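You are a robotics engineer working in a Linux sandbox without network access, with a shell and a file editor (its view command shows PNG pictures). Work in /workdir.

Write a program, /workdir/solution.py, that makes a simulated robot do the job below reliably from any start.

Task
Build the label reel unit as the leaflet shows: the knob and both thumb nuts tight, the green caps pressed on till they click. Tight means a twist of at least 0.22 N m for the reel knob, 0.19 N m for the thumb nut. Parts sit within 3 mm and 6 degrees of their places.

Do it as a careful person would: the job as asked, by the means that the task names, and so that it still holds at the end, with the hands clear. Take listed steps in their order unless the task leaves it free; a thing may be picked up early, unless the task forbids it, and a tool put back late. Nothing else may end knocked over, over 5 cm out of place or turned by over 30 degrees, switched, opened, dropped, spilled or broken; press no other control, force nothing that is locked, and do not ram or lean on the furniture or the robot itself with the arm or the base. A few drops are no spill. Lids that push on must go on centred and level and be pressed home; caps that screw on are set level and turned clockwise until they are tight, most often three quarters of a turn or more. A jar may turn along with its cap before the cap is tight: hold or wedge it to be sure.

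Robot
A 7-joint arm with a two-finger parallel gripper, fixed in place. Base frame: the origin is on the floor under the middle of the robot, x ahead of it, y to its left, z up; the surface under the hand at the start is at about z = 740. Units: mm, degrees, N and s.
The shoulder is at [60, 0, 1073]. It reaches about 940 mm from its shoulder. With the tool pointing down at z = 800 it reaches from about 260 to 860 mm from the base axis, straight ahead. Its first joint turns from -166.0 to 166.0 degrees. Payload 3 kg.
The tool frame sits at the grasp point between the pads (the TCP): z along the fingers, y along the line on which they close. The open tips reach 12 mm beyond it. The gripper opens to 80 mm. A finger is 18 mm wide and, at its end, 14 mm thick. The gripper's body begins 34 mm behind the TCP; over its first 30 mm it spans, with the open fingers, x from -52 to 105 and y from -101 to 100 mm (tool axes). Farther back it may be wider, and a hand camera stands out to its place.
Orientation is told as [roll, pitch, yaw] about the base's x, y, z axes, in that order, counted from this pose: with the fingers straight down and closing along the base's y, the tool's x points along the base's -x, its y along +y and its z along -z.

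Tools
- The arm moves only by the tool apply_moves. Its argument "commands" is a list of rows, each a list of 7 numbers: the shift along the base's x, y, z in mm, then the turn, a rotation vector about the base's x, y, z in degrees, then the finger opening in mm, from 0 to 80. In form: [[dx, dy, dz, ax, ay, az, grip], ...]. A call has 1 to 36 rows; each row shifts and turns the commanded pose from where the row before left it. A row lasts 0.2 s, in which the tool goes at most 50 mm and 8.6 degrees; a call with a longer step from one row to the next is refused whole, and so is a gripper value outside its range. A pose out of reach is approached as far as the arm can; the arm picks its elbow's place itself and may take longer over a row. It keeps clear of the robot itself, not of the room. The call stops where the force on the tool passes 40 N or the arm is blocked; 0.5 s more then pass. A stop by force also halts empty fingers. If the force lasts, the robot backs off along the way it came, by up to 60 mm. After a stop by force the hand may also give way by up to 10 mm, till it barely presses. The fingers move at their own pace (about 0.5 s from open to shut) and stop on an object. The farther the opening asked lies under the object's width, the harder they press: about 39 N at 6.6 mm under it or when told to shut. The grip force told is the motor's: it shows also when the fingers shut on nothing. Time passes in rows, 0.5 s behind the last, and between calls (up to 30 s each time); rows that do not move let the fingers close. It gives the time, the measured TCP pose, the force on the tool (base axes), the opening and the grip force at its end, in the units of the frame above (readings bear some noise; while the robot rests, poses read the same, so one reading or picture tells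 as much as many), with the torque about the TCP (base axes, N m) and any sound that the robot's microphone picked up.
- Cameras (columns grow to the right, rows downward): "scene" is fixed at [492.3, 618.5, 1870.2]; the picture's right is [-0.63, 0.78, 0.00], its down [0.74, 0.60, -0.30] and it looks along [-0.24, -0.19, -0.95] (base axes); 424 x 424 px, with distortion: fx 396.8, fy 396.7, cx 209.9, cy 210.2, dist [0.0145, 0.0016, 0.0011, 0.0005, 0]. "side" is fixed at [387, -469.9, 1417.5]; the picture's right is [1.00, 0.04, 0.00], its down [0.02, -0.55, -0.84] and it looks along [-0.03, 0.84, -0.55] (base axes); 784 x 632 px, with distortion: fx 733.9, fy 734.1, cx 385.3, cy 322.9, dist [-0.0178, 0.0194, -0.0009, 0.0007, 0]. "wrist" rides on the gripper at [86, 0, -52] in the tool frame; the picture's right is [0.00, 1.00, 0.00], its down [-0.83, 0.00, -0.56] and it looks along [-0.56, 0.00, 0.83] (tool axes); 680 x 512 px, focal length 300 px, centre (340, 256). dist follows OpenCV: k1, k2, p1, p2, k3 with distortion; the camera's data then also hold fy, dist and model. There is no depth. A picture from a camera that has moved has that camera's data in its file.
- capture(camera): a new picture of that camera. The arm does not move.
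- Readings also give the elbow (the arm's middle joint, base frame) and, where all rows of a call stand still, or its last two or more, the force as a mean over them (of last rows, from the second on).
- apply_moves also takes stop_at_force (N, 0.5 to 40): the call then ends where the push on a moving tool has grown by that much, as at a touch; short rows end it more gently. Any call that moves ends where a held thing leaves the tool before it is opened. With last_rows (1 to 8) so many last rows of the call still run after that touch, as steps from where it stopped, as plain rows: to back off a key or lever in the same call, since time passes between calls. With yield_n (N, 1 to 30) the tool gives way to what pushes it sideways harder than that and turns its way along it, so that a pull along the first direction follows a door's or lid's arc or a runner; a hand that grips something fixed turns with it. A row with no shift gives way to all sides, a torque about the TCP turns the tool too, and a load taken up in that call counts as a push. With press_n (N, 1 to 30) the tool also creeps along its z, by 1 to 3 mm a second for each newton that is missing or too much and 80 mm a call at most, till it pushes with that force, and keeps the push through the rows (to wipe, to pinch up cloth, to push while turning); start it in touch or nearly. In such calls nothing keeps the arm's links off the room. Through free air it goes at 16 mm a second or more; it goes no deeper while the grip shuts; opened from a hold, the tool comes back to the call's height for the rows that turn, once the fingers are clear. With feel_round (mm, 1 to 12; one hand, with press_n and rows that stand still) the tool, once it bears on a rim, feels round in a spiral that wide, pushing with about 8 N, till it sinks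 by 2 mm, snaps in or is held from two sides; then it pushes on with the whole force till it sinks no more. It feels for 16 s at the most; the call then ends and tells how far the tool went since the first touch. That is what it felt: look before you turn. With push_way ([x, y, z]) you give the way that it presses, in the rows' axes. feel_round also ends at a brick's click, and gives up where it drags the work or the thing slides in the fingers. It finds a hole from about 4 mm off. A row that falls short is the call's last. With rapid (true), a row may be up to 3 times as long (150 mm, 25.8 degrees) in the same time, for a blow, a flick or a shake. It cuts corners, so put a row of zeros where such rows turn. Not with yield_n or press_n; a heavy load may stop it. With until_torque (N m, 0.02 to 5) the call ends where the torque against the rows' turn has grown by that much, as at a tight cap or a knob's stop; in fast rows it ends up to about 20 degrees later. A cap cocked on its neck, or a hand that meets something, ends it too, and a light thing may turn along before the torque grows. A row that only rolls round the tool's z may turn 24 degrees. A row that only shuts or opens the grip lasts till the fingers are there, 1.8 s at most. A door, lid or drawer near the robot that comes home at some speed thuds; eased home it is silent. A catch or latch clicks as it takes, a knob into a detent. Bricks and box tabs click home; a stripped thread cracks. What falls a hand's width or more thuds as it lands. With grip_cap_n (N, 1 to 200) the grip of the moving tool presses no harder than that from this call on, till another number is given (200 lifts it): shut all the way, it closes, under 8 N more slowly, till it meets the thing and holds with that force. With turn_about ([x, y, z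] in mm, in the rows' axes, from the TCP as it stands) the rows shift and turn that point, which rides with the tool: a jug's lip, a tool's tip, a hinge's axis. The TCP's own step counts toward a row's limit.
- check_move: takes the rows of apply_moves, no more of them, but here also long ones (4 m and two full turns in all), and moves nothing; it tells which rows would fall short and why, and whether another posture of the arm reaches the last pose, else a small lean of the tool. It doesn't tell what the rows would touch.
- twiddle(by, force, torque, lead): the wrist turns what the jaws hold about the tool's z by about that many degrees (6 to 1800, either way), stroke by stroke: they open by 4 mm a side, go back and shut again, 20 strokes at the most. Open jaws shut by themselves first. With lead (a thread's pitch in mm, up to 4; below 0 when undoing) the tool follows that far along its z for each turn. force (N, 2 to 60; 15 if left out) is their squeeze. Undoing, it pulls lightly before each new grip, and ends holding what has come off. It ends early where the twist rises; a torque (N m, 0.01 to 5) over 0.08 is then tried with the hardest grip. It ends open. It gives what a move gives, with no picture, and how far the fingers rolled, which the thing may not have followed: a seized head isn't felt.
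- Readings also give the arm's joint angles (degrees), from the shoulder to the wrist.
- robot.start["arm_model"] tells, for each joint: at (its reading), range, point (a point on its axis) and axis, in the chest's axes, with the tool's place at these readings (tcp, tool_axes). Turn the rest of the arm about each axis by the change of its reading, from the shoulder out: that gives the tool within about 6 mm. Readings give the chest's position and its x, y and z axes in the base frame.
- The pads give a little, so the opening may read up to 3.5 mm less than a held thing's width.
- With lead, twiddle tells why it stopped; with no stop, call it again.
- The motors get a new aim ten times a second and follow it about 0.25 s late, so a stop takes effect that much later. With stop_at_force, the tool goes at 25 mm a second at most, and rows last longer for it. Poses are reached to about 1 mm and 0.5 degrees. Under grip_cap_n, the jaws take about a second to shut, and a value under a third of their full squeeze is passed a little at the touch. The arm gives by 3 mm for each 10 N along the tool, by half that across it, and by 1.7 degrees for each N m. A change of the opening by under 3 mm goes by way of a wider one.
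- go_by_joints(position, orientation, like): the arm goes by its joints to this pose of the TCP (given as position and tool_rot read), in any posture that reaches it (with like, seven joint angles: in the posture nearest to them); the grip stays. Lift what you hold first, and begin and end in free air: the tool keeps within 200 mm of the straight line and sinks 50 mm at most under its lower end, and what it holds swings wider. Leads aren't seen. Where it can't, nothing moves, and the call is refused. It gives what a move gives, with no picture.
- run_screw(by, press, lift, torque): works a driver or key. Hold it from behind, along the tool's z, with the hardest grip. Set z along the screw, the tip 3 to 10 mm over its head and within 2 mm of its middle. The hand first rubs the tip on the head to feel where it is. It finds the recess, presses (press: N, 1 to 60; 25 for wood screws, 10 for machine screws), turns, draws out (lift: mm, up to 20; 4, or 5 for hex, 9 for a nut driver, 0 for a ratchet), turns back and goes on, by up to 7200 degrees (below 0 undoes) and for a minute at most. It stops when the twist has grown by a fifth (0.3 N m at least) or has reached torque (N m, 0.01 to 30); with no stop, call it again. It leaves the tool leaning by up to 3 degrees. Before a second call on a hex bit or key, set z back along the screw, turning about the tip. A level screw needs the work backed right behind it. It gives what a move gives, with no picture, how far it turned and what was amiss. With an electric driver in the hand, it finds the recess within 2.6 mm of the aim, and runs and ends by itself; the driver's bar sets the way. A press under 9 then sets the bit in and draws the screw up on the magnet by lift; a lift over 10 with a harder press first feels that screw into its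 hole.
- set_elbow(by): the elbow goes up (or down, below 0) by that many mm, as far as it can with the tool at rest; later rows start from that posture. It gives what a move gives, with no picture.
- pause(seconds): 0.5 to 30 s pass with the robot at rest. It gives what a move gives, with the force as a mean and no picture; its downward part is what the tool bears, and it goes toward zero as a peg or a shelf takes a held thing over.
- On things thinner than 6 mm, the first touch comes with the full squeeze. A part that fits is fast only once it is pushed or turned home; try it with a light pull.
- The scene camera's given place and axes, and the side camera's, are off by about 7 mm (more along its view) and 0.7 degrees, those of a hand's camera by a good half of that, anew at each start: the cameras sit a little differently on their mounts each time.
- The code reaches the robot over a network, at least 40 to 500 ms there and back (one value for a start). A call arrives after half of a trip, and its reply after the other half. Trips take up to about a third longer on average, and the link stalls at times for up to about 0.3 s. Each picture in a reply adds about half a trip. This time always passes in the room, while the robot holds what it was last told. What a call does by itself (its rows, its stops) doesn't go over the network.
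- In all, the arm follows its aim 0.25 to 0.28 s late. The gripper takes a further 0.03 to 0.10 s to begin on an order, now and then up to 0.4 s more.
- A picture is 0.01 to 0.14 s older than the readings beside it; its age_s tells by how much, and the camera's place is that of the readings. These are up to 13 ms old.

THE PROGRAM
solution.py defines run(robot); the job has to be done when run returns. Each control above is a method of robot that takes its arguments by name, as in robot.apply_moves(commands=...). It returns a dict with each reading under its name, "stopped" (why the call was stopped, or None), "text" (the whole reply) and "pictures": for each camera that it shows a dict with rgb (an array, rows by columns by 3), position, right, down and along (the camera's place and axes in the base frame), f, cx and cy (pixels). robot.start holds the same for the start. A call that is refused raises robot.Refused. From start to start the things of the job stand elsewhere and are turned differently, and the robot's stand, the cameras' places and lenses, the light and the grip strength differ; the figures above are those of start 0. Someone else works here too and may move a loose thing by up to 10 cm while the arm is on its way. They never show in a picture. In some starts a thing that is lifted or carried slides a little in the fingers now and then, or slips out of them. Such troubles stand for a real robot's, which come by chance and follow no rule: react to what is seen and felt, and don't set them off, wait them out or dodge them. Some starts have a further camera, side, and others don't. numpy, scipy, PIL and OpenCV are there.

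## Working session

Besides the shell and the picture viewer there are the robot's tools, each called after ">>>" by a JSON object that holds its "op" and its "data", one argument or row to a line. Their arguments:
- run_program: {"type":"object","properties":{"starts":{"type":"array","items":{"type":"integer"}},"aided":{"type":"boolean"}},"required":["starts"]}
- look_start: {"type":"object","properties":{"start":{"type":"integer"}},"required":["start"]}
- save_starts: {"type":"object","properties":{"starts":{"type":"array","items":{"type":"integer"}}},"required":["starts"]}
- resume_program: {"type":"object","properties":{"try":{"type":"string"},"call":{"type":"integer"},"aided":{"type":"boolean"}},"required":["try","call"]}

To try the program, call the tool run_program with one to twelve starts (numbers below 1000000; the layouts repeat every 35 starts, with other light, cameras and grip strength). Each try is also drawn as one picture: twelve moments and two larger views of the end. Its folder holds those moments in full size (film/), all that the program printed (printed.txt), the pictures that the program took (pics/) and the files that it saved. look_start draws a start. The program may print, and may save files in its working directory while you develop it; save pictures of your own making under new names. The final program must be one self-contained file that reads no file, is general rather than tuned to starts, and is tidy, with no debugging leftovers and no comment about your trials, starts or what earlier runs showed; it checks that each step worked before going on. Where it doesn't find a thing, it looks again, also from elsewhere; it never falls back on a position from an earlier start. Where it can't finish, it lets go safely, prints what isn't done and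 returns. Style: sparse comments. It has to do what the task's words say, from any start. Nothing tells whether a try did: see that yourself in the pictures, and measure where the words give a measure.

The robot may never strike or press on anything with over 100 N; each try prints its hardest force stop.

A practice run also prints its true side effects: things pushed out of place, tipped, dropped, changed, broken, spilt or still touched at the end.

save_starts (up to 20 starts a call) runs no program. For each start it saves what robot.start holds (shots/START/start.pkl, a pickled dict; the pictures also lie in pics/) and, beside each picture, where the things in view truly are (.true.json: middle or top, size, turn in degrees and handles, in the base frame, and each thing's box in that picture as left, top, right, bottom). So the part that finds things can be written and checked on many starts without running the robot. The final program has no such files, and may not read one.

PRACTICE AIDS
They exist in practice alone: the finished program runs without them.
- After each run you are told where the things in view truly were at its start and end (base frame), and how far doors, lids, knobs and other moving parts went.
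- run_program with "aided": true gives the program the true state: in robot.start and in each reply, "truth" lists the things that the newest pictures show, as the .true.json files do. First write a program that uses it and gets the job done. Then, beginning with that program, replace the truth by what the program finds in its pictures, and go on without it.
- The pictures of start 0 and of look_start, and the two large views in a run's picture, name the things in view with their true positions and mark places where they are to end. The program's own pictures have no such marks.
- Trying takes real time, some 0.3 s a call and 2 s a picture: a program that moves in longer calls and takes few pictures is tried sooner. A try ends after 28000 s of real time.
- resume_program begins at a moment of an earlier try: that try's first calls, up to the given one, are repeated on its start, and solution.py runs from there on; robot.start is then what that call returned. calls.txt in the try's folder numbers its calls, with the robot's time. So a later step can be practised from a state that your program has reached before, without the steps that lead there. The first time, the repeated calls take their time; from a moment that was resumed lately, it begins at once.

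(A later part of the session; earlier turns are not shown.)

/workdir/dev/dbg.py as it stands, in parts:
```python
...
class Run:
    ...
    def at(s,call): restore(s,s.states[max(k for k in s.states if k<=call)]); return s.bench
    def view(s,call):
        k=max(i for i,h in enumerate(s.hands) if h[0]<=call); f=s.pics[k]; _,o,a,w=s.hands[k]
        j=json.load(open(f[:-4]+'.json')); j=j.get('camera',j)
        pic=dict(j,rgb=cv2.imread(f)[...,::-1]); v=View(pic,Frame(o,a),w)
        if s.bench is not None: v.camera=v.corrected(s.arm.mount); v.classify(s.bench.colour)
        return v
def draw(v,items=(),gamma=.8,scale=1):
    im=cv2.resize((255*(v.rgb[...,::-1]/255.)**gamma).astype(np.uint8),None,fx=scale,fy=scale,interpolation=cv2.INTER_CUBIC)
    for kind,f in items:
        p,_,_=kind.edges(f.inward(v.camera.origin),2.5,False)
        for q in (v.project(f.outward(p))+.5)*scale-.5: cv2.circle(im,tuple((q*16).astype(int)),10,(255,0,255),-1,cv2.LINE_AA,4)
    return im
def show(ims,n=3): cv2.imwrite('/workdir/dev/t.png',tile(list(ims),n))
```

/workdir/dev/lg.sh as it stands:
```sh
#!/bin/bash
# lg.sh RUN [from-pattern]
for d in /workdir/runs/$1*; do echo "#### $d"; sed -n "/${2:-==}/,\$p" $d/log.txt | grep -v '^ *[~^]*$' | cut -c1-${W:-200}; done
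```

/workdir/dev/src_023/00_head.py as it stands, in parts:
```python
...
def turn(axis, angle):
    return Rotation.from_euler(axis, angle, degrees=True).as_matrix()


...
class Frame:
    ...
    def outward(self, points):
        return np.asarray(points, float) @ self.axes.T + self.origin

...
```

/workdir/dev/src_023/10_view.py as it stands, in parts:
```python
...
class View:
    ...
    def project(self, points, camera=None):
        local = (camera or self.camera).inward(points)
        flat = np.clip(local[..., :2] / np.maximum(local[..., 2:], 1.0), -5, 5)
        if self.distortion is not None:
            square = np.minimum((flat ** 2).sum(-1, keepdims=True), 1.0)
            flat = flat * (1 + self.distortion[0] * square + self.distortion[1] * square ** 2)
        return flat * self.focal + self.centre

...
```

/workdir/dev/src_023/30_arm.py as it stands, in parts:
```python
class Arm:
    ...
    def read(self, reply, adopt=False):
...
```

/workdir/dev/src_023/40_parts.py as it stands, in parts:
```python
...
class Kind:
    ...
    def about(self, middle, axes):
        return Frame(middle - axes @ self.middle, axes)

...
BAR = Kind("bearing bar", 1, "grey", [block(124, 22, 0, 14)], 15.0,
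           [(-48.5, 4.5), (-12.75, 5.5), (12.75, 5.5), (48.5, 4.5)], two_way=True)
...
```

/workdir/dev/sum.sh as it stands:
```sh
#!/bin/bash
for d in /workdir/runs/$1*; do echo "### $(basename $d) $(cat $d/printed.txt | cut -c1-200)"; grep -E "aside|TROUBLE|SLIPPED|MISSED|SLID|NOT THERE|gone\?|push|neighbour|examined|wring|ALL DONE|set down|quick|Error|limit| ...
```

>>> {"op": "run_program", "data": {
  "starts": [43,45,47,50,53,56,57,58,64,65],
  "aided": true
}}

```text
start 43: the program ran to its end; ended at 3758 s after 1217 calls; force stops 0; side effects: none; picture: runs/024_start43/film.png
truly, at the start (base frame, mm): spacer collar middle [427.0, 669.0, 747.0], turned 52.0 degrees; reel flange middle [415.0, 345.0, 751.0], turned 32.0 degrees; reel flange middle [303.0, 533.0, 751.0], turned -31.0 degrees; small label roll middle [267.0, 657.0, 770.0], turned -59.0 degrees; label sensor middle [429.0, 589.0, 763.0], turned -69.0 degrees; drive roller middle [509.0, 154.0, 772.0], turned -125.0 degrees; pressure roller middle [773.0, 326.0, 772.0], turned -166.0 degrees; guide roller middle [634.0, 488.0, 772.0], turned 151.0 degrees; guide roller middle [663.0, 434.0, 772.0], turned 167.0 degrees; bearing bar middle [485.0, 249.0, 747.0], turned 72.0 degrees; reel knob middle [373.0, 698.0, 750.0], turned -114.0 degrees; thumb nut middle [634.0, 43.0, 748.0], turned -66.0 degrees; thumb nut middle [850.0, 248.0, 748.0], turned 136.0 degrees; shaft cap middle [566.0, 134.0, 748.0], turned 161.0 degrees; shaft cap middle [551.0, 227.0, 748.0], turned -75.0 degrees
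truly, at the end (base frame, mm): spacer collar middle [483.0, 477.0, 767.0], turned -34.0 degrees; reel flange middle [484.0, 476.0, 785.0], turned 31.0 degrees; reel flange middle [484.0, 477.0, 849.0], turned -53.0 degrees; small label roll middle [483.0, 477.0, 808.0], turned -90.0 degrees; label sensor middle [439.0, 418.0, 783.0], turned -45.0 degrees; drive roller middle [538.0, 352.0, 794.0], turned -12.0 degrees; pressure roller middle [555.0, 334.0, 794.0], turned -54.0 degrees; guide roller middle [579.0, 424.0, 794.0], turned 143.0 degrees; guide roller middle [629.0, 374.0, 794.0], turned 176.0 degrees; bearing bar middle [461.0, 220.0, 751.0], turned -19.0 degrees; reel knob middle [484.0, 477.0, 870.0], turned -162.0 degrees; thumb nut middle [634.0, 43.0, 748.0], turned -66.0 degrees; thumb nut middle [850.0, 248.0, 748.0], turned 136.0 degrees; shaft cap middle [579.0, 424.0, 835.0], turned 147.0 degrees; shaft cap middle [629.0, 374.0, 835.0], turned -15.0 degrees; small parts tray middle [648.0, 150.0, 744.0], turned -45.0 degrees
Stopped: the bearing bar could not be taken. Not done: bearing bar, thumb nut, thumb nut

start 45: the program ran to its end; ended at 1520 s after 465 calls; force stops 0; side effects: none; picture: runs/024_start45/film.png
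truly, at the start (base frame, mm): spacer collar middle [338.0, 669.0, 747.0], turned 126.0 degrees; reel flange middle [284.0, 301.0, 751.0], turned -75.0 degrees; reel flange middle [106.0, 592.0, 751.0], turned -1.0 degrees; small label roll middle [134.0, 444.0, 770.0], turned 137.0 degrees; label sensor middle [163.0, 336.0, 763.0], turned -56.0 degrees; drive roller middle [711.0, 261.0, 772.0], turned -105.0 degrees; pressure roller middle [743.0, 8.0, 772.0], turned 56.0 degrees; guide roller middle [730.0, 148.0, 772.0], turned -64.0 degrees; guide roller middle [489.0, 75.0, 772.0], turned 173.0 degrees; bearing bar middle [333.0, 564.0, 747.0], turned 131.0 degrees; reel knob middle [201.0, 664.0, 750.0], turned -19.0 degrees; thumb nut middle [669.0, -1.0, 748.0], turned -160.0 degrees; thumb nut middle [696.0, 67.0, 748.0], turned -14.0 degrees; shaft cap middle [765.0, 289.0, 748.0], turned -96.0 degrees; shaft cap middle [449.0, 59.0, 748.0], turned 171.0 degrees; leaflet middle [613.0, 513.0, 873.0], turned -47.0 degrees
truly, at the end (base frame, mm): spacer collar middle [377.0, 441.0, 767.0], turned 141.0 degrees; reel flange middle [377.0, 441.0, 785.0], turned -83.0 degrees; reel flange middle [378.0, 441.0, 849.0], turned -39.0 degrees; small label roll middle [378.0, 440.0, 808.0], turned 98.0 degrees; label sensor middle [333.0, 382.0, 783.0], turned -45.0 degrees; drive roller middle [431.0, 317.0, 794.0], turned -8.0 degrees; pressure roller middle [449.0, 299.0, 794.0], turned -169.0 degrees; guide roller middle [522.0, 338.0, 794.0], turned -33.0 degrees; guide roller middle [473.0, 388.0, 794.0], turned -165.0 degrees; bearing bar middle [440.0, 308.0, 835.0], turned -45.0 degrees; reel knob middle [378.0, 441.0, 870.0], turned -77.0 degrees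; thumb nut middle [406.0, 342.0, 850.0], turned -148.0 degrees; thumb nut middle [474.0, 274.0, 850.0], turned -6.0 degrees; shaft cap middle [523.0, 339.0, 835.0], turned -57.0 degrees; shaft cap middle [473.0, 388.0, 835.0], turned -62.0 degrees; roller tray middle [628.0, 207.0, 750.0], turned -39.0 degrees

start 47: the program ran to its end; ended at 1791 s after 648 calls; force stops 0; side effects: none; picture: runs/024_start47/film.png
truly, at the start (base frame, mm): spacer collar middle [496.0, -11.0, 747.0], turned -152.0 degrees; reel flange middle [562.0, 228.0, 751.0], turned 96.0 degrees; reel flange middle [414.0, 303.0, 751.0], turned 162.0 degrees; small label roll middle [487.0, -78.0, 770.0], turned -95.0 degrees; label sensor middle [513.0, 345.0, 763.0], turned 107.0 degrees; drive roller middle [723.0, -391.0, 772.0], turned 121.0 degrees; pressure roller middle [717.0, -227.0, 772.0], turned -20.0 degrees; guide roller middle [581.0, -465.0, 772.0], turned 31.0 degrees; guide roller middle [580.0, -211.0, 772.0], turned -42.0 degrees; bearing bar middle [438.0, 87.0, 747.0], turned -74.0 degrees; reel knob middle [795.0, 236.0, 750.0], turned 99.0 degrees; thumb nut middle [499.0, -392.0, 753.0], turned -41.0 degrees; thumb nut middle [382.0, -132.0, 748.0], turned 179.0 degrees; shaft cap middle [404.0, -27.0, 748.0], turned -54.0 degrees; shaft cap middle [424.0, -232.0, 748.0], turned 71.0 degrees; small parts tray middle [514.0, -302.0, 744.0], turned -90.0 degrees
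truly, at the end (base frame, mm): spacer collar middle [629.0, 45.0, 767.0], turned 99.0 degrees; reel flange middle [629.0, 45.0, 785.0], turned 55.0 degrees; reel flange middle [629.0, 45.0, 849.0], turned 124.0 degrees; small label roll middle [628.0, 45.0, 808.0], turned -87.0 degrees; label sensor middle [556.0, 35.0, 783.0], turned 90.0 degrees; drive roller middle [579.0, -80.0, 794.0], turned -7.0 degrees; pressure roller middle [579.0, -106.0, 794.0], turned -45.0 degrees; guide roller middle [659.0, -60.0, 794.0], turned 60.0 degrees; guide roller middle [659.0, -130.0, 794.0], turned -48.0 degrees; bearing bar middle [579.0, -93.0, 835.0], turned -90.0 degrees; reel knob middle [629.0, 45.0, 870.0], turned 85.0 degrees; thumb nut middle [579.0, -142.0, 850.0], turned -26.0 degrees; thumb nut middle [579.0, -45.0, 850.0], turned 166.0 degrees; shaft cap middle [659.0, -130.0, 835.0], turned -46.0 degrees; shaft cap middle [659.0, -60.0, 835.0], turned 86.0 degrees; roller tray middle [639.0, -300.0, 750.0], turned -90.0 degrees

start 50: the program ran to its end; ended at 1498 s after 524 calls; force stops 0; side effects: none; picture: runs/024_start50/film.png
truly, at the start (base frame, mm): spacer collar middle [678.0, 259.0, 747.0], turned -24.0 degrees; reel flange middle [493.0, 74.0, 751.0], turned -177.0 degrees; reel flange middle [476.0, 215.0, 751.0], turned 5.0 degrees; small label roll middle [478.0, 321.0, 770.0], turned -1.0 degrees; label sensor middle [723.0, -56.0, 763.0], turned 103.0 degrees; drive roller middle [730.0, -273.0, 772.0], turned -113.0 degrees; pressure roller middle [526.0, -85.0, 772.0], turned -106.0 degrees; guide roller middle [400.0, -107.0, 772.0], turned -22.0 degrees; guide roller middle [519.0, -128.0, 772.0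], turned 98.0 degrees; bearing bar middle [453.0, -25.0, 747.0], turned -18.0 degrees; reel knob middle [762.0, 204.0, 750.0], turned -64.0 degrees; thumb nut middle [443.0, -97.0, 748.0], turned -84.0 degrees; thumb nut middle [437.0, -295.0, 748.0], turned -8.0 degrees; shaft cap middle [581.0, -405.0, 748.0], turned -143.0 degrees; shaft cap middle [425.0, -400.0, 748.0], turned -101.0 degrees
truly, at the end (base frame, mm): spacer collar middle [629.0, -5.0, 767.0], turned -69.0 degrees; reel flange middle [629.0, -5.0, 785.0], turned 176.0 degrees; reel flange middle [629.0, -5.0, 849.0], turned -25.0 degrees; small label roll middle [628.0, -5.0, 808.0], turned -39.0 degrees; label sensor middle [556.0, -15.0, 783.0], turned -90.0 degrees; drive roller middle [579.0, -131.0, 794.0], turned 0.0 degrees; pressure roller middle [579.0, -157.0, 794.0], turned 172.0 degrees; guide roller middle [659.0, -109.0, 794.0], turned -22.0 degrees; guide roller middle [659.0, -180.0, 794.0], turned 98.0 degrees; bearing bar middle [579.0, -143.0, 835.0], turned -90.0 degrees; reel knob middle [629.0, -5.0, 870.0], turned -101.0 degrees; thumb nut middle [579.0, -95.0, 850.0], turned -101.0 degrees; thumb nut middle [579.0, -192.0, 850.0], turned -14.0 degrees; shaft cap middle [659.0, -180.0, 835.0], turned -142.0 degrees; shaft cap middle [659.0, -110.0, 835.0], turned -70.0 degrees; roller tray middle [639.0, -350.0, 750.0], turned -90.0 degrees

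start 53: the program ran to its end; ended at 1632 s after 614 calls; force stops 0; side effects: none; picture: runs/024_start53/film.png
truly, at the start (base frame, mm): spacer collar middle [254.0, 813.0, 747.0], turned -80.0 degrees; reel flange middle [234.0, 459.0, 751.0], turned 118.0 degrees; reel flange middle [115.0, 582.0, 751.0], turned -140.0 degrees; small label roll middle [257.0, 591.0, 770.0], turned 39.0 degrees; label sensor middle [477.0, 646.0, 763.0], turned -91.0 degrees; drive roller middle [695.0, 128.0, 772.0], turned 23.0 degrees; pressure roller middle [753.0, 160.0, 772.0], turned -49.0 degrees; guide roller middle [575.0, 285.0, 772.0], turned 67.0 degrees; guide roller middle [472.0, 155.0, 772.0], turned -175.0 degrees; bearing bar middle [333.0, 356.0, 747.0], turned 4.0 degrees; reel knob middle [162.0, 681.0, 750.0], turned -176.0 degrees; thumb nut middle [660.0, 91.0, 748.0], turned 69.0 degrees; thumb nut middle [646.0, 439.0, 748.0], turned -3.0 degrees; shaft cap middle [536.0, 158.0, 748.0], turned 57.0 degrees; shaft cap middle [552.0, 334.0, 748.0], turned 53.0 degrees; small parts tray middle [564.0, 230.0, 744.0], turned -45.0 degrees
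truly, at the end (base frame, mm): spacer collar middle [413.0, 547.0, 767.0], turned -107.0 degrees; reel flange middle [413.0, 547.0, 785.0], turned 91.0 degrees; reel flange middle [413.0, 547.0, 849.0], turned -178.0 degrees; small label roll middle [413.0, 546.0, 808.0], turned 8.0 degrees; label sensor middle [368.0, 488.0, 783.0], turned 135.0 degrees; drive roller middle [467.0, 423.0, 794.0], turned 143.0 degrees; pressure roller middle [484.0, 405.0, 794.0], turned 14.0 degrees; guide roller middle [558.0, 444.0, 794.0], turned 105.0 degrees; guide roller middle [509.0, 494.0, 794.0], turned -167.0 degrees; bearing bar middle [476.0, 414.0, 835.0], turned -45.0 degrees; reel knob middle [413.0, 547.0, 870.0], turned 120.0 degrees; thumb nut middle [441.0, 448.0, 850.0], turned 69.0 degrees; thumb nut middle [510.0, 380.0, 850.0], turned -27.0 degrees; shaft cap middle [508.0, 494.0, 835.0], turned 159.0 degrees; shaft cap middle [558.0, 445.0, 835.0], turned -22.0 degrees; small parts tray middle [564.0, 230.0, 744.0], turned -45.0 degrees

start 56: the program ran to its end; ended at 1159 s after 426 calls; force stops 0; side effects: lu bridge on the floor; picture: runs/024_start56/film.png
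truly, at the start (base frame, mm): spacer collar middle [531.0, 549.0, 747.0], turned 150.0 degrees; reel flange middle [253.0, 600.0, 751.0], turned -53.0 degrees; reel flange middle [154.0, 510.0, 751.0], turned 33.0 degrees; small label roll middle [369.0, 770.0, 770.0], turned 73.0 degrees; label sensor middle [273.0, 479.0, 763.0], turned 34.0 degrees; drive roller middle [652.0, 403.0, 772.0], turned 109.0 degrees; pressure roller middle [596.0, 109.0, 772.0], turned 120.0 degrees; guide roller middle [598.0, 347.0, 772.0], turned -160.0 degrees; guide roller middle [590.0, 245.0, 777.0], turned 103.0 degrees; bearing bar middle [275.0, 341.0, 747.0], turned -27.0 degrees; reel knob middle [231.0, 718.0, 750.0], turned 34.0 degrees; thumb nut middle [397.0, 246.0, 748.0], turned -163.0 degrees; thumb nut middle [491.0, 137.0, 748.0], turned -81.0 degrees; shaft cap middle [719.0, 378.0, 748.0], turned 136.0 degrees; shaft cap middle [653.0, 475.0, 748.0], turned -155.0 degrees; small parts tray middle [636.0, 173.0, 744.0], turned -48.0 degrees
truly, at the end (base frame, mm): spacer collar middle [449.0, 512.0, 767.0], turned 139.0 degrees; reel flange middle [448.0, 512.0, 785.0], turned -84.0 degrees; reel flange middle [448.0, 512.0, 849.0], turned 0.0 degrees; small label roll middle [449.0, 512.0, 808.0], turned 55.0 degrees; label sensor middle [404.0, 453.0, 783.0], turned -45.0 degrees; drive roller middle [502.0, 388.0, 794.0], turned 42.0 degrees; pressure roller middle [520.0, 369.0, 794.0], turned -135.0 degrees; guide roller middle [593.0, 410.0, 794.0], turned -160.0 degrees; guide roller middle [544.0, 459.0, 794.0], turned 79.0 degrees; bearing bar middle [250.0, 257.0, 7.0], turned 132.0 degrees; reel knob middle [448.0, 512.0, 870.0], turned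 -23.0 degrees; thumb nut middle [397.0, 246.0, 748.0], turned -163.0 degrees; thumb nut middle [491.0, 137.0, 748.0], turned -81.0 degrees; shaft cap middle [544.0, 459.0, 835.0], turned 135.0 degrees; shaft cap middle [593.0, 409.0, 835.0], turned 152.0 degrees; leaflet middle [687.0, 643.0, 873.0], turned -44.0 degrees
Stopped: the hand cannot get at the bearing bar. Not done: bearing bar, thumb nut, thumb nut

start 57: the program ran to its end; ended at 1586 s after 591 calls; force stops 0; side effects: none; picture: runs/024_start57/film.png
truly, at the start (base frame, mm): spacer collar middle [413.0, 466.0, 747.0], turned -80.0 degrees; reel flange middle [305.0, 328.0, 751.0], turned -21.0 degrees; reel flange middle [206.0, 439.0, 751.0], turned -34.0 degrees; small label roll middle [454.0, 722.0, 770.0], turned 121.0 degrees; label sensor middle [325.0, 581.0, 763.0], turned 91.0 degrees; drive roller middle [881.0, 110.0, 772.0], turned 141.0 degrees; pressure roller middle [781.0, 246.0, 772.0], turned -126.0 degrees; guide roller middle [698.0, 126.0, 772.0], turned -86.0 degrees; guide roller middle [881.0, 29.0, 772.0], turned -166.0 degrees; bearing bar middle [418.0, 220.0, 747.0], turned -22.0 degrees; reel knob middle [284.0, 521.0, 750.0], turned -84.0 degrees; thumb nut middle [464.0, 134.0, 748.0], turned 47.0 degrees; thumb nut middle [339.0, 202.0, 748.0], turned -45.0 degrees; shaft cap middle [577.0, 117.0, 753.0], turned -179.0 degrees; shaft cap middle [508.0, 111.0, 748.0], turned 108.0 degrees; small parts tray middle [648.0, 79.0, 744.0], turned -45.0 degrees
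truly, at the end (base frame, mm): spacer collar middle [484.0, 406.0, 767.0], turned -148.0 degrees; reel flange middle [484.0, 406.0, 785.0], turned -30.0 degrees; reel flange middle [483.0, 406.0, 849.0], turned -63.0 degrees; small label roll middle [483.0, 406.0, 808.0], turned 159.0 degrees; label sensor middle [439.0, 347.0, 783.0], turned -46.0 degrees; drive roller middle [538.0, 282.0, 794.0], turned -81.0 degrees; pressure roller middle [555.0, 263.0, 794.0], turned -14.0 degrees; guide roller middle [579.0, 353.0, 794.0], turned -75.0 degrees; guide roller middle [629.0, 303.0, 794.0], turned -61.0 degrees; bearing bar middle [546.0, 273.0, 835.0], turned -45.0 degrees; reel knob middle [484.0, 406.0, 870.0], turned -132.0 degrees; thumb nut middle [581.0, 238.0, 850.0], turned 46.0 degrees; thumb nut middle [512.0, 307.0, 850.0], turned -47.0 degrees; shaft cap middle [629.0, 303.0, 835.0], turned 167.0 degrees; shaft cap middle [579.0, 353.0, 835.0], turned -122.0 degrees; roller tray middle [735.0, 169.0, 750.0], turned -45.0 degrees

start 58: the program ran to its end; ended at 1420 s after 504 calls; force stops 0; side effects: none; picture: runs/024_start58/film.png
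truly, at the start (base frame, mm): spacer collar middle [761.0, 40.0, 747.0], turned -91.0 degrees; reel flange middle [512.0, 106.0, 751.0], turned 133.0 degrees; reel flange middle [548.0, 309.0, 751.0], turned 140.0 degrees; small label roll middle [791.0, 328.0, 770.0], turned 71.0 degrees; label sensor middle [722.0, 289.0, 763.0], turned 104.0 degrees; drive roller middle [446.0, -301.0, 772.0], turned -79.0 degrees; pressure roller middle [765.0, -90.0, 772.0], turned -43.0 degrees; guide roller middle [601.0, -316.0, 777.0], turned 48.0 degrees; guide roller middle [462.0, -350.0, 772.0], turned -75.0 degrees; bearing bar middle [491.0, -48.0, 747.0], turned 6.0 degrees; reel knob middle [782.0, 215.0, 750.0], turned 114.0 degrees; thumb nut middle [873.0, -239.0, 748.0], turned 133.0 degrees; thumb nut middle [457.0, -99.0, 748.0], turned -34.0 degrees; shaft cap middle [800.0, -410.0, 748.0], turned 80.0 degrees; shaft cap middle [578.0, -139.0, 753.0], turned 73.0 degrees
truly, at the end (base frame, mm): spacer collar middle [679.0, 95.0, 767.0], turned -91.0 degrees; reel flange middle [679.0, 95.0, 785.0], turned 118.0 degrees; reel flange middle [679.0, 95.0, 849.0], turned 110.0 degrees; small label roll middle [678.0, 95.0, 808.0], turned 48.0 degrees; label sensor middle [606.0, 85.0, 783.0], turned 90.0 degrees; drive roller middle [629.0, -31.0, 794.0], turned 48.0 degrees; pressure roller middle [629.0, -56.0, 794.0], turned -95.0 degrees; guide roller middle [709.0, -10.0, 794.0], turned 63.0 degrees; guide roller middle [709.0, -80.0, 794.0], turned -38.0 degrees; bearing bar middle [629.0, -44.0, 835.0], turned -90.0 degrees; reel knob middle [679.0, 95.0, 870.0], turned 76.0 degrees; thumb nut middle [629.0, -92.0, 850.0], turned 164.0 degrees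; thumb nut middle [629.0, 5.0, 850.0], turned -50.0 degrees; shaft cap middle [709.0, -80.0, 835.0], turned 121.0 degrees; shaft cap middle [709.0, -10.0, 835.0], turned -26.0 degrees; small parts tray middle [590.0, -226.0, 744.0], turned -98.0 degrees

start 64: the program ran to its end; ended at 1314 s after 461 calls; force stops 0; side effects: none; picture: runs/024_start64/film.png
truly, at the start (base frame, mm): spacer collar middle [397.0, 591.0, 747.0], turned 140.0 degrees; reel flange middle [295.0, 317.0, 751.0], turned -133.0 degrees; reel flange middle [221.0, 443.0, 751.0], turned -162.0 degrees; small label roll middle [367.0, 396.0, 770.0], turned -84.0 degrees; label sensor middle [318.0, 485.0, 763.0], turned 164.0 degrees; drive roller middle [798.0, 217.0, 772.0], turned 95.0 degrees; pressure roller middle [463.0, 80.0, 772.0], turned 102.0 degrees; guide roller middle [537.0, 27.0, 772.0], turned 152.0 degrees; guide roller middle [513.0, 111.0, 772.0], turned -45.0 degrees; bearing bar middle [431.0, 202.0, 747.0], turned 119.0 degrees; reel knob middle [507.0, 652.0, 750.0], turned 137.0 degrees; thumb nut middle [655.0, -64.0, 748.0], turned 146.0 degrees; thumb nut middle [876.0, 219.0, 748.0], turned -134.0 degrees; shaft cap middle [556.0, 141.0, 748.0], turned 89.0 degrees; shaft cap middle [839.0, -66.0, 748.0], turned -116.0 degrees
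truly, at the end (base frame, mm): spacer collar middle [519.0, 371.0, 767.0], turned 125.0 degrees; reel flange middle [519.0, 371.0, 785.0], turned -141.0 degrees; reel flange middle [519.0, 370.0, 849.0], turned 180.0 degrees; small label roll middle [519.0, 370.0, 808.0], turned -91.0 degrees; label sensor middle [475.0, 311.0, 783.0], turned 135.0 degrees; drive roller middle [572.0, 246.0, 794.0], turned -145.0 degrees; pressure roller middle [591.0, 229.0, 794.0], turned -139.0 degrees; guide roller middle [664.0, 267.0, 794.0], turned -163.0 degrees; guide roller middle [615.0, 317.0, 794.0], turned -30.0 degrees; bearing bar middle [582.0, 237.0, 835.0], turned 135.0 degrees; reel knob middle [519.0, 371.0, 870.0], turned 158.0 degrees; thumb nut middle [547.0, 272.0, 850.0], turned 169.0 degrees; thumb nut middle [616.0, 203.0, 850.0], turned -79.0 degrees; shaft cap middle [664.0, 268.0, 835.0], turned 74.0 degrees; shaft cap middle [614.0, 317.0, 835.0], turned -92.0 degrees; roller tray middle [770.0, 134.0, 750.0], turned -45.0 degrees

start 65: the program ran to its end; ended at 1502 s after 603 calls; force stops 0; side effects: none; picture: runs/024_start65/film.png
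truly, at the start (base frame, mm): spacer collar middle [669.0, 386.0, 747.0], turned 106.0 degrees; reel flange middle [322.0, 661.0, 751.0], turned 32.0 degrees; reel flange middle [210.0, 547.0, 751.0], turned 94.0 degrees; small label roll middle [544.0, 488.0, 770.0], turned 71.0 degrees; label sensor middle [134.0, 479.0, 763.0], turned -35.0 degrees; drive roller middle [781.0, 63.0, 772.0], turned -55.0 degrees; pressure roller middle [731.0, 78.0, 772.0], turned -173.0 degrees; guide roller middle [481.0, 134.0, 772.0], turned -162.0 degrees; guide roller middle [614.0, -15.0, 772.0], turned 39.0 degrees; bearing bar middle [378.0, 240.0, 747.0], turned -150.0 degrees; reel knob middle [385.0, 504.0, 750.0], turned 22.0 degrees; thumb nut middle [549.0, 25.0, 748.0], turned -4.0 degrees; thumb nut middle [430.0, 200.0, 748.0], turned -118.0 degrees; shaft cap middle [828.0, 387.0, 748.0], turned -86.0 degrees; shaft cap middle [515.0, 101.0, 748.0], turned -73.0 degrees; small parts tray middle [612.0, 115.0, 744.0], turned -45.0 degrees
truly, at the end (base frame, mm): spacer collar middle [449.0, 441.0, 767.0], turned 90.0 degrees; reel flange middle [449.0, 441.0, 849.0], turned -20.0 degrees; reel flange middle [449.0, 441.0, 785.0], turned 64.0 degrees; small label roll middle [448.0, 441.0, 808.0], turned 63.0 degrees; label sensor middle [404.0, 383.0, 783.0], turned -45.0 degrees; drive roller middle [502.0, 317.0, 794.0], turned 73.0 degrees; pressure roller middle [520.0, 299.0, 794.0], turned -45.0 degrees; guide roller middle [593.0, 339.0, 794.0], turned -132.0 degrees; guide roller middle [544.0, 388.0, 794.0], turned 69.0 degrees; bearing bar middle [511.0, 307.0, 835.0], turned 135.0 degrees; reel knob middle [448.0, 441.0, 870.0], turned 56.0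 degrees; thumb nut middle [545.0, 274.0, 850.0], turned 0.0 degrees; thumb nut middle [477.0, 342.0, 850.0], turned -144.0 degrees; shaft cap middle [593.0, 339.0, 835.0], turned -53.0 degrees; shaft cap middle [544.0, 388.0, 835.0], turned -73.0 degrees; roller tray middle [699.0, 204.0, 750.0], turned -45.0 degrees
```

```bash
cd /workdir; W=175 dev/lg.sh 024_start43 "== bearing" | head -70; W=175 dev/lg.sh 024_start56 "== bearing" | head -50
```

```text
#### /workdir/runs/024_start43
358|848|91 == bearing bar
361|852|92   plan 0.69 [86.4 -145.5 -5.0] pitch 0.00 roll 41.49 38.00
364|857|92   near 0.93 1.00 [-0.1 -0.3 0.0] -0.00
368|864|92   grip 21.30 of 22.00 29.90 at [-0.2 -0.1 0.7] j [27, 28, 3, 136, -6, 16, -38]
370|868|92     [ in row 7: the held thing left the tool; the commanded pose is now the measured one   ]
370|868|92   SLIPPED [85.8 -145.7 138.8] from [86.5 -145.8 -13.0]
378|880|108   find bearing bar 0.39 0.68 [505.8 238.8 750.9] FALLEN
387|917|114   identify [(0.74, 82), (0.55, 59), (0.4, 14), (0.35, 8)]
387|917|118   find bearing bar 0.38 0.65 [506.0 238.8 750.9] FALLEN
387|917|123   identify [(0.74, 82), (0.55, 59), (0.41, 13), (0.35, 8)]
387|917|123   examined 0.74 [507.0 238.3 750.5] axis [9.4 -3.2 1.4] TRUE err [1.0 -0.7 -0.5] tilt 90 vs 82
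390|935|124   plan 79.16 [109.7 -137.1 -6.4] pitch 0.00 roll 43.37 32.71
393|940|124   near 0.70 0.94 [0.0 4.1 0.0] 9.58
397|947|124   grip 14.10 of 14.00 30.70 at [0.1 -0.0 -1.2] j [18, 31, 8, 132, -15, 17, -32]
398|949|138   set down [95.0 -180.0 -5.1] pitch -2.00 roll 132.38 lean 90.00
401|968|138   hold 0.46 [3.5 0.0 1.3] 0.00 0.53 
403|973|138   landed [1.1 0.4 -0.6] False [5, 28, 18, 140, -27, 16, -114]
415|1000|145   identify [(0.79, 75), (0.76, 77), (0.63, 90), (0.32, 15)]
415|1000|151   find bearing bar 0.33 0.64 [471.0 217.3 750.9] FALLEN
415|1000|157   identify [(0.79, 75), (0.76, 77), (0.6, 90), (0.32, 12)]
415|1000|157   examined 0.79 [471.5 219.8 751.0] axis [3.2 9.1 2.6] TRUE err [0.5 1.8 -0.0] tilt 90 vs 75
415|1000|158   plan 83.73 [97.7 -175.3 -6.0] pitch 0.00 roll -47.48 34.94
418|1024|159   near 0.45 1.00 [3.5 -2.2 0.0] 9.25
424|1034|175   find bearing bar 0.41 0.71 [470.7 217.5 750.9] FALLEN
433|1071|182   identify [(0.79, 75), (0.75, 77), (0.71, 77), (0.64, 90), (0.33, 16)]
433|1071|188   find bearing bar 0.32 0.65 [470.8 217.3 750.9] FALLEN
433|1071|195   identify [(0.75, 77), (0.71, 77), (0.68, 75), (0.64, 90), (0.3, 10)]
433|1071|195   examined 0.79 [471.3 219.8 751.0] axis [3.2 9.1 2.6] TRUE err [0.3 1.8 -0.0] tilt 90 vs 75
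436|1094|197   plan 83.87 [97.5 -175.4 -5.9] pitch 0.00 roll -47.50 35.02
439|1100|197   near 0.46 1.00 [4.6 -5.3 0.0] 9.24
445|1110|216   find bearing bar 0.41 0.73 [470.9 217.4 750.9] FALLEN
454|1150|223   identify [(0.79, 75), (0.75, 78), (0.71, 78), (0.62, 90), (0.35, 11)]
454|1150|231   find bearing bar 0.31 0.64 [471.1 217.4 750.9] FALLEN
454|1150|238   identify [(0.8, 75), (0.79, 75), (0.75, 78), (0.71, 78), (0.62, 90), (0.32, 8)]
454|1150|238   examined 0.80 [471.5 219.9 751.2] axis [3.2 9.1 2.6] TRUE err [0.5 1.9 0.2] tilt 90 vs 75
457|1175|239   plan 83.94 [97.6 -175.2 -5.7] pitch 0.00 roll -47.46 35.05
460|1181|240   near 0.45 1.00 [4.7 -5.3 0.0] 9.47
466|1191|258   find bearing bar 0.42 0.71 [470.7 217.3 750.9] FALLEN
475|1230|266   identify [(0.75, 78), (0.67, 75), (0.64, 90), (0.26, 13)]
475|1230|272   find bearing bar 0.30 0.60 [471.0 217.3 750.9] FALLEN
475|1230|279   identify [(0.79, 75), (0.75, 78), (0.64, 90), (0.26, 13)]
475|1230|279   examined 0.79 [471.6 219.9 750.6] axis [3.2 9.1 2.7] TRUE err [0.6 1.9 -0.4] tilt 90 vs 75
478|1254|281   plan 84.15 [97.6 -175.2 -6.3] pitch 0.00 roll -47.48 35.16
481|1260|281   near 0.44 1.00 [4.8 -4.8 0.0] 8.82
487|1270|297   find bearing bar 0.42 0.72 [470.7 217.3 750.9] FALLEN
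496|1307|305   identify [(0.78, 74), (0.74, 77), (0.64, 90), (0.3, 7)]
496|1307|311   find bearing bar 0.31 0.61 [470.9 217.5 750.9] FALLEN
496|1307|319   identify [(0.78, 74), (0.75, 77), (0.74, 77), (0.69, 78), (0.64, 90), (0.32, 7)]
496|1307|319   examined 0.78 [471.5 220.1 750.8] axis [3.2 9.1 2.7] TRUE err [0.5 2.1 -0.2] tilt 90 vs 74
499|1332|321   plan 84.34 [97.5 -175.1 -6.2] pitch 0.00 roll -47.48 35.25
502|1338|321   near 0.43 1.00 [4.3 -5.0 0.0] 8.94
508|1348|339   find bearing bar 0.42 0.69 [470.8 217.2 750.9] FALLEN
513|1381|340   elbow [-14.4 9.9 36.7 141.3 -10.7 31.3 -106.5] [0.7 -0.3 -1.5]
518|1388|346   identify [(0.78, 75), (0.75, 77), (0.71, 77), (0.64, 90), (0.34, 18)]
518|1388|354   find bearing bar 0.32 0.61 [471.0 217.4 750.9] FALLEN
518|1388|360   identify [(0.78, 75), (0.75, 77), (0.71, 77), (0.7, 75), (0.64, 90), (0.36, 10)]
518|1388|360   examined 0.78 [471.7 219.7 750.5] axis [3.2 9.1 2.5] TRUE err [0.7 1.7 -0.5] tilt 90 vs 75
521|1411|361   plan 83.58 [97.9 -175.2 -6.4] pitch 0.00 roll -47.41 34.87
524|1417|361   near 0.45 1.00 [3.6 -1.9 0.0] 8.84
528|1424|361   grip 13.90 of 14.00 30.00 at [0.0 0.5 0.4] j [16, 27, 8, 140, -20, 13, 62]
529|1426|361     [ in row 4: the held thing left the tool; the commanded pose is now the measured one   ]
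529|1426|361   SLIPPED [101.5 -174.0 18.4] from [101.7 -174.1 -9.4]
537|1439|379   find bearing bar 0.42 0.70 [471.7 218.8 750.9] FALLEN
542|1472|379   elbow [-15.7 10.1 38.2 141.2 -11.5 31.3 -105.9] [-0.3 -0.3 -0.8]
547|1479|387   identify [(0.78, 76), (0.76, 77), (0.71, 100), (0.69, 77), (0.32, 14)]
547|1479|394   find bearing bar 0.31 0.65 [471.6 218.9 750.9] FALLEN
547|1479|401   identify [(0.79, 76), (0.76, 77), (0.7, 100), (0.69, 77), (0.67, 75), (0.36, 9)]
547|1479|401   examined 0.79 [472.2 221.2 750.7] axis [3.2 9.2 2.5] TRUE err [0.2 2.2 -0.3] tilt 90 vs 76
550|1503|402   plan 83.33 [97.2 -173.8 -6.2] pitch 0.00 roll -47.17 34.75
#### /workdir/runs/024_start56
335|822|105 == bearing bar
338|826|105   plan 1.41 [-76.6 -228.6 -5.0] pitch 0.00 roll -84.78 38.00
341|833|106   near 0.92 1.00 [0.1 -0.5 0.0] -0.00
345|840|106   grip 21.70 of 22.00 27.00 at [-0.6 -0.4 -0.6] j [54, 22, 2, 152, -6, 5, 90]
347|844|106     [ in row 9: the held thing left the tool; the commanded pose is now the measured one thud  ]
347|844|106   SLIPPED [-61.5 -199.2 137.9] from [-76.2 -228.9 -13.0]
355|858|119   find bearing bar 0.39 0.39 [471.1 383.9 767.0] 
362|888|141   find bearing bar 0.39 0.42 [486.4 362.9 771.0] FALLEN
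372|936|149   identify [(0.54, 84), (0.52, 77), (0.45, 8), (0.43, 14), (0.42, 79)]
372|936|153   find bearing bar 0.39 0.46 [469.7 380.5 771.0] FALLEN
372|936|159   identify [(0.55, 83), (0.51, 76), (0.48, 0), (0.44, 14), (0.41, 75)]
372|936|159   examined 0.55 [465.1 383.5 759.6] axis [7.0 7.0 1.2] TRUE err [215.1 126.5 752.6] tilt 0 vs 83
390|981|207   find bearing bar 0.51 0.51 [734.9 478.9 752.0] 
399|1032|214   identify [(0.73, 6), (0.69, 17), (0.56, 90), (0.53, 80)]
399|1032|220   find bearing bar 0.72 0.72 [734.6 479.0 752.0] 
399|1032|226   identify [(0.73, 6), (0.69, 8), (0.56, 90), (0.55, 25), (0.5, 79)]
399|1032|226   examined 0.73 [734.5 479.8 750.7] axis [0.7 0.8 9.9] TRUE err [484.5 222.8 743.7] tilt 0 vs 6
402|1053|229   TROUBLE the hand cannot get at the bearing bar
413|1082|238   identify [(0.4, 0), (0.34, 7), (0.33, 15), (0.32, 7), (0.0, 6)]
413|1082|244   find bearing bar 0.71 0.71 [735.2 478.6 752.0] 
413|1082|250   identify [(0.73, 5), (0.71, 22), (0.56, 90), (0.56, 79)]
413|1082|250   examined 0.73 [734.4 479.8 751.4] axis [0.6 0.6 10.0] TRUE err [484.4 222.8 744.4] tilt 0 vs 5
413|1082|254   TROUBLE the hand cannot get at the bearing bar
424|1131|264   identify [(0.39, 0), (0.38, 0), (0.34, 15), (0.31, 43)]
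424|1131|271   find bearing bar 0.72 0.72 [734.5 479.1 752.0] 
424|1131|277   identify [(0.73, 5), (0.69, 7), (0.68, 22), (0.56, 90), (0.56, 79)]
424|1131|277   examined 0.73 [734.2 479.9 751.1] axis [0.6 0.6 10.0] TRUE err [484.2 222.9 744.1] tilt 0 vs 5
424|1131|280   TROUBLE the hand cannot get at the bearing bar
424|1131|280 Traceback (most recent call last):
  File "solution.py", line 1903, in run
    builder.fit(seat)
  File "solution.py", line 1877, in fit
    if self.place(seat, part):
  File "solution.py", line 1860, in place
    self.fetch(part, self.suits(seat, part))
  File "solution.py", line 1587, in fetch
    self.make_room(part, suits)
  File "solution.py", line 1578, in make_room
    raise Trouble(f"the hand cannot get at the {part.kind.name}")
<run_path>.Trouble: the hand cannot get at the bearing bar
```

```bash
cd /workdir/dev && cat > t_x.py <<'E'
exec(open('/workdir/dev/t_plan.py').read().split("if __name__")[0])
r=Run('024_start43'); b=r.at(415)
ims=[]
f=BAR.about(np.array([471.0,218.0,751]),turn('z',-19)@turn('x',90))
for c in (409,412,415,418):
    v=r.view(c); im=draw(v,[(BAR,f)],scale=2); p=(v.project(f.outward([BAR.middle]))[0]*2).astype(int)
    im=cv2.copyMakeBorder(im,400,400,400,400,0)[p[1]+100:p[1]+700,p[0]:p[0]+800]; ims.append(im)
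show(ims,2)
E
python3 t_x.py; cd ..; grep -h "gone?\|==" runs/02[0-4]*/log.txt | awk '/==/{k=$3" "$4; if($3=="aside")k=$4" "$5} /gone/{print k " <- " $3,$4, $(NF-1), $NF}' | sort | head -70
```

```text
bearing bar <- bearing bar 0.00 1.00
guide roller <- guide roller 0.13 0.74
guide roller <- guide roller 0.15 0.98
guide roller <- thumb nut 0.22 1.00
label roll <- label roll -0.09 1.00
pressure roller <- drive roller -0.07 1.00
reel flange <- reel flange -0.06 1.00
reel flange <- reel flange 0.02 1.00
reel flange <- reel flange 0.06 1.00
shaft cap <- shaft cap 0.00 0.72
shaft cap <- shaft cap 0.00 1.00
shaft cap <- shaft cap 0.24 1.00
shaft cap <- thumb nut 0.21 1.00
spacer collar <- spacer collar 0.00 0.91
spacer collar <- spacer collar 0.00 1.00
```

View /workdir/dev/t.png

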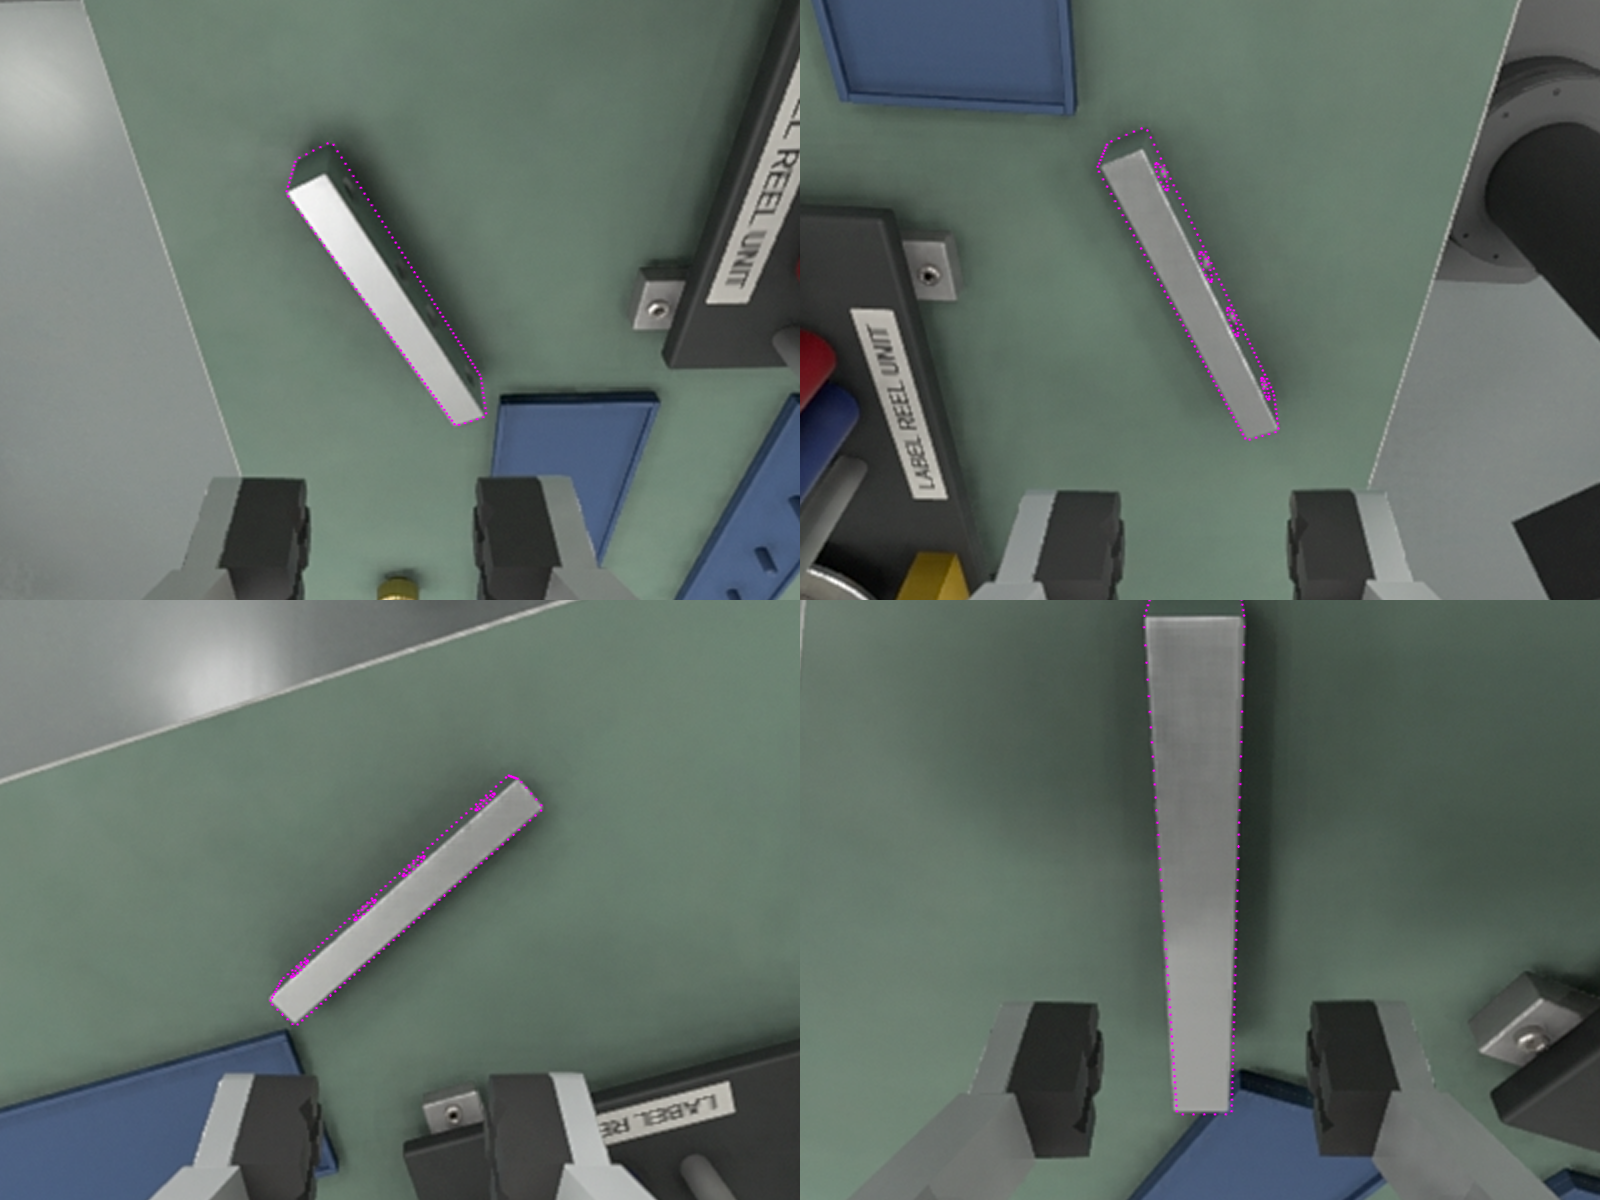

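```bash
cd /workdir && for s in 45 47 50 53 57 58 64 65; do W=135 dev/sum.sh 024_start$s; done; grep -c SLIPPED runs/024_start{43,56}/log.txt
```

```text
### 024_start45 
175|556|57   wring 0.35 grip 32.10
268|776|68   gone? thumb nut [669.0 -1.2 748.2] 0.22 1.00
320|910|90   set down [345.8 144.1 -4.9] pitch -12.00 roll 67.72 lean 2.90
330|931|91   gone? thumb nut [695.8 65.7 748.2] 0.21 1.00
414|1266|98   wring 0.30 grip 31.70
462|1515|101   wring 0.33 grip 32.00
465|1520|101 ALL DONE
### 024_start47 
64|149|45   gone? reel flange [562.0 228.1 751.0] -0.06 1.00
180|529|54   wring 0.33 grip 41.00
194|554|56     [ in row 10: the held thing left the tool; the commanded pose is now the measured on thud  ]
194|554|56   SLIPPED [188.1 95.2 183.7] from [197.1 103.1 12.0]
211|590|61   examined 1.00 [716.2 -264.4 751.0] axis [0.2 -10.0 0.0] TRUE err [0.2 0.6 -0.0] tilt 90 vs 90
222|613|65   set down [299.4 -181.2 37.6] pitch -50.00 roll 115.52 lean 15.00
240|657|69   examined 1.04 [432.7 -332.6 771.8] axis [0.0 -0.0 10.0] TRUE err [-0.3 0.4 -0.2] tilt 0 vs 0
271|724|73   SLIPPED [352.8 104.5 181.3] from [360.6 108.7 12.0]
289|762|79   examined 0.97 [723.4 -429.5 753.0] axis [0.3 -10.0 0.0] TRUE err [0.4 0.5 -0.0] tilt 90 vs 90
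300|787|84   set down [425.4 -181.7 34.8] pitch 64.00 roll -56.50 lean 0.90
316|822|88   examined 0.91 [433.1 -450.5 771.6] axis [0.0 0.0 10.0] TRUE err [0.1 0.5 -0.4] tilt 180 vs 0
394|986|97   SLIPPED [169.0 -22.4 158.5] from [180.5 -33.9 12.0]
411|1028|107   examined 0.97 [559.3 -219.5 755.3] axis [-9.6 -1.9 1.9] TRUE err [0.3 0.5 0.3] tilt 79 vs 79
422|1049|110   set down [295.4 -175.2 35.8] pitch 64.00 roll 36.31 lean 0.13
423|1055|110   SLIPPED [294.5 -174.5 58.4] from [189.8 -54.7 -4.7]
440|1096|118   examined 0.95 [395.8 -318.2 750.1] axis [-10.0 0.9 0.0] TRUE err [-0.2 -0.2 1.1] tilt 90 vs 90
451|1118|122   set down [299.4 -201.2 12.0] pitch 62.00 roll -6.32 lean 8.20
467|1154|126   examined 0.95 [413.3 -326.7 771.8] axis [0.0 -0.0 10.0] TRUE err [0.3 0.3 -0.2] tilt 0 vs 0
597|1552|140   wring 0.32 grip 40.90
645|1786|143   wring 0.31 grip 41.10
648|1791|143 ALL DONE
### 024_start50 
43|108|64   gone? spacer collar [677.1 258.6 747.1] 0.00 1.00
178|517|76   wring 0.35 grip 30.50
237|649|85   TROUBLE the label sensor has shifted in the fingers
238|651|85   set down [-204.6 119.3 25.9] pitch -10.00 roll 198.06 lean 0.10
255|691|92   examined 1.05 [734.3 125.4 763.2] axis [0.0 0.0 10.0] TRUE err [0.3 -0.6 0.2] tilt 0 vs 0
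374|939|106   SLIPPED [-52.8 -157.7 140.2] from [-55.4 -161.0 -13.0]
392|983|122   examined 0.85 [452.9 -25.6 746.8] axis [0.0 0.0 10.0] TRUE err [-0.1 -0.6 -0.2] tilt 0 vs 0
406|1014|123   hold 0.50 [3.1 0.0 0.1] 0.26 0.72 SLID
470|1268|127   wring 0.31 grip 29.50
521|1494|130   wring 0.36 grip 29.60
524|1498|130 ALL DONE
### 024_start53 
179|522|53   wring 0.40 grip 24.10
193|547|55   SLIPPED [438.6 -17.4 180.0] from [438.8 -17.9 12.0]
210|584|59   examined 1.04 [752.6 154.6 771.8] axis [0.0 0.0 10.0] TRUE err [-0.4 -0.4 -0.2] tilt 0 vs 0
272|729|72   hold 0.23 [-10.7 -0.0 -3.7] 19.51 0.41 SLID
272|729|72   TROUBLE the label sensor has shifted in the fingers
273|732|73   set down [-154.2 -158.6 24.5] pitch 14.00 roll -13.01 lean 0.23
276|737|73   hold 0.27 [-4.1 0.0 17.9] 1.53 0.46 SLID
289|765|79   examined 1.02 [224.1 478.5 762.5] axis [0.0 0.0 10.0] TRUE err [0.1 0.5 -0.5] tilt 0 vs 0
410|1020|96   hold 0.38 [3.3 0.0 2.7] 0.78 0.73 SLID
491|1298|100   wring 0.29 grip 24.20
517|1341|100   quick turns
586|1585|103   wring 0.28 grip 23.60
612|1628|103   quick turns
614|1632|103 ALL DONE
### 024_start57 
74|153|47   hold 0.31 [-0.3 -0.0 4.0] 2.61 0.59 SLID
187|508|56   wring 0.34 grip 37.90
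224|582|60     [ in row 14: the held thing left the tool; the commanded pose is now the measured on thud  ]
224|582|60   SLIPPED [298.0 73.9 182.1] from [415.6 86.7 12.0]
241|616|65   examined 0.91 [860.1 131.5 771.7] axis [0.0 -0.0 10.0] TRUE err [0.1 -0.5 -0.3] tilt 0 vs 0
297|731|72   SLIPPED [262.4 -25.1 157.9] from [274.5 -31.4 12.0]
314|770|82   examined 0.91 [738.6 82.3 749.3] axis [10.0 -0.0 0.0] TRUE err [0.6 -0.7 0.3] tilt 90 vs 90
325|794|84   set down [424.4 -111.1 12.2] pitch 62.00 roll -96.38 lean 3.00
329|807|85   hold 0.42 [-4.9 0.0 4.5] 2.43 0.61 SLID
342|834|88   examined 0.95 [748.6 -28.5 771.1] axis [0.0 0.0 10.0] TRUE err [0.6 -0.5 -0.9] tilt 0 vs 0
461|1063|101   MISSED tcp [-34.2 -232.0 -3.7] F [0.0 0.0 -0.2] Mz -0.02 w 42.70 0.00 
473|1086|108   examined 0.66 [437.1 202.4 741.5] axis [-0.0 0.0 10.0] TRUE err [0.1 2.4 -6.5] tilt 0 vs 0
491|1126|113   examined 0.97 [437.5 199.2 748.1] axis [0.0 -0.0 10.0] TRUE err [0.5 -0.8 0.1] tilt 0 vs 0
543|1359|116   wring 0.31 grip 38.70
588|1581|119   wring 0.29 grip 39.20
591|1586|119 ALL DONE
### 024_start58 
176|500|54   wring 0.39 grip 34.20
322|806|84   set down [419.5 -5.7 -3.2] pitch -20.00 roll -0.98 lean 0.00
423|1136|95   wring 0.29 grip 33.60
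436|1163|102   set down [194.5 120.3 -3.8] pitch -24.00 roll 76.39 lean 1.00
501|1416|105   wring 0.33 grip 34.20
504|1420|105 ALL DONE
### 024_start64 
176|487|73   wring 0.34 grip 33.60
395|1051|99   wring 0.29 grip 34.20
408|1076|105   set down [420.1 -80.1 -3.2] pitch -20.00 roll 75.01 lean 0.10
458|1309|108   wring 0.30 grip 34.00
461|1314|108 ALL DONE
### 024_start65 
114|230|54   MISSED tcp [-319.9 80.3 0.5] F [0.1 0.1 0.1] Mz 0.00 w 46.30 0.20 
125|252|65   examined 0.94 [248.1 604.6 750.3] axis [0.0 0.0 10.0] TRUE err [0.1 0.6 -0.7] tilt 0 vs 0
154|319|75   set down [-204.8 20.0 -3.2] pitch 44.00 roll 62.92 lean 0.90
208|551|78   wring 0.34 grip 23.90
360|858|102   set down [201.7 119.1 0.7] pitch 50.00 roll -78.33 lean 0.29
363|865|103   hold 0.78 [9.9 -0.0 -5.7] 0.11 1.00 SLID
480|1185|110   wring 0.28 grip 23.90
506|1224|110   quick turns
575|1460|113   wring 0.26 grip 24.20
601|1499|113   quick turns
603|1502|113 ALL DONE
runs/024_start43/log.txt:3
runs/024_start56/log.txt:1
```

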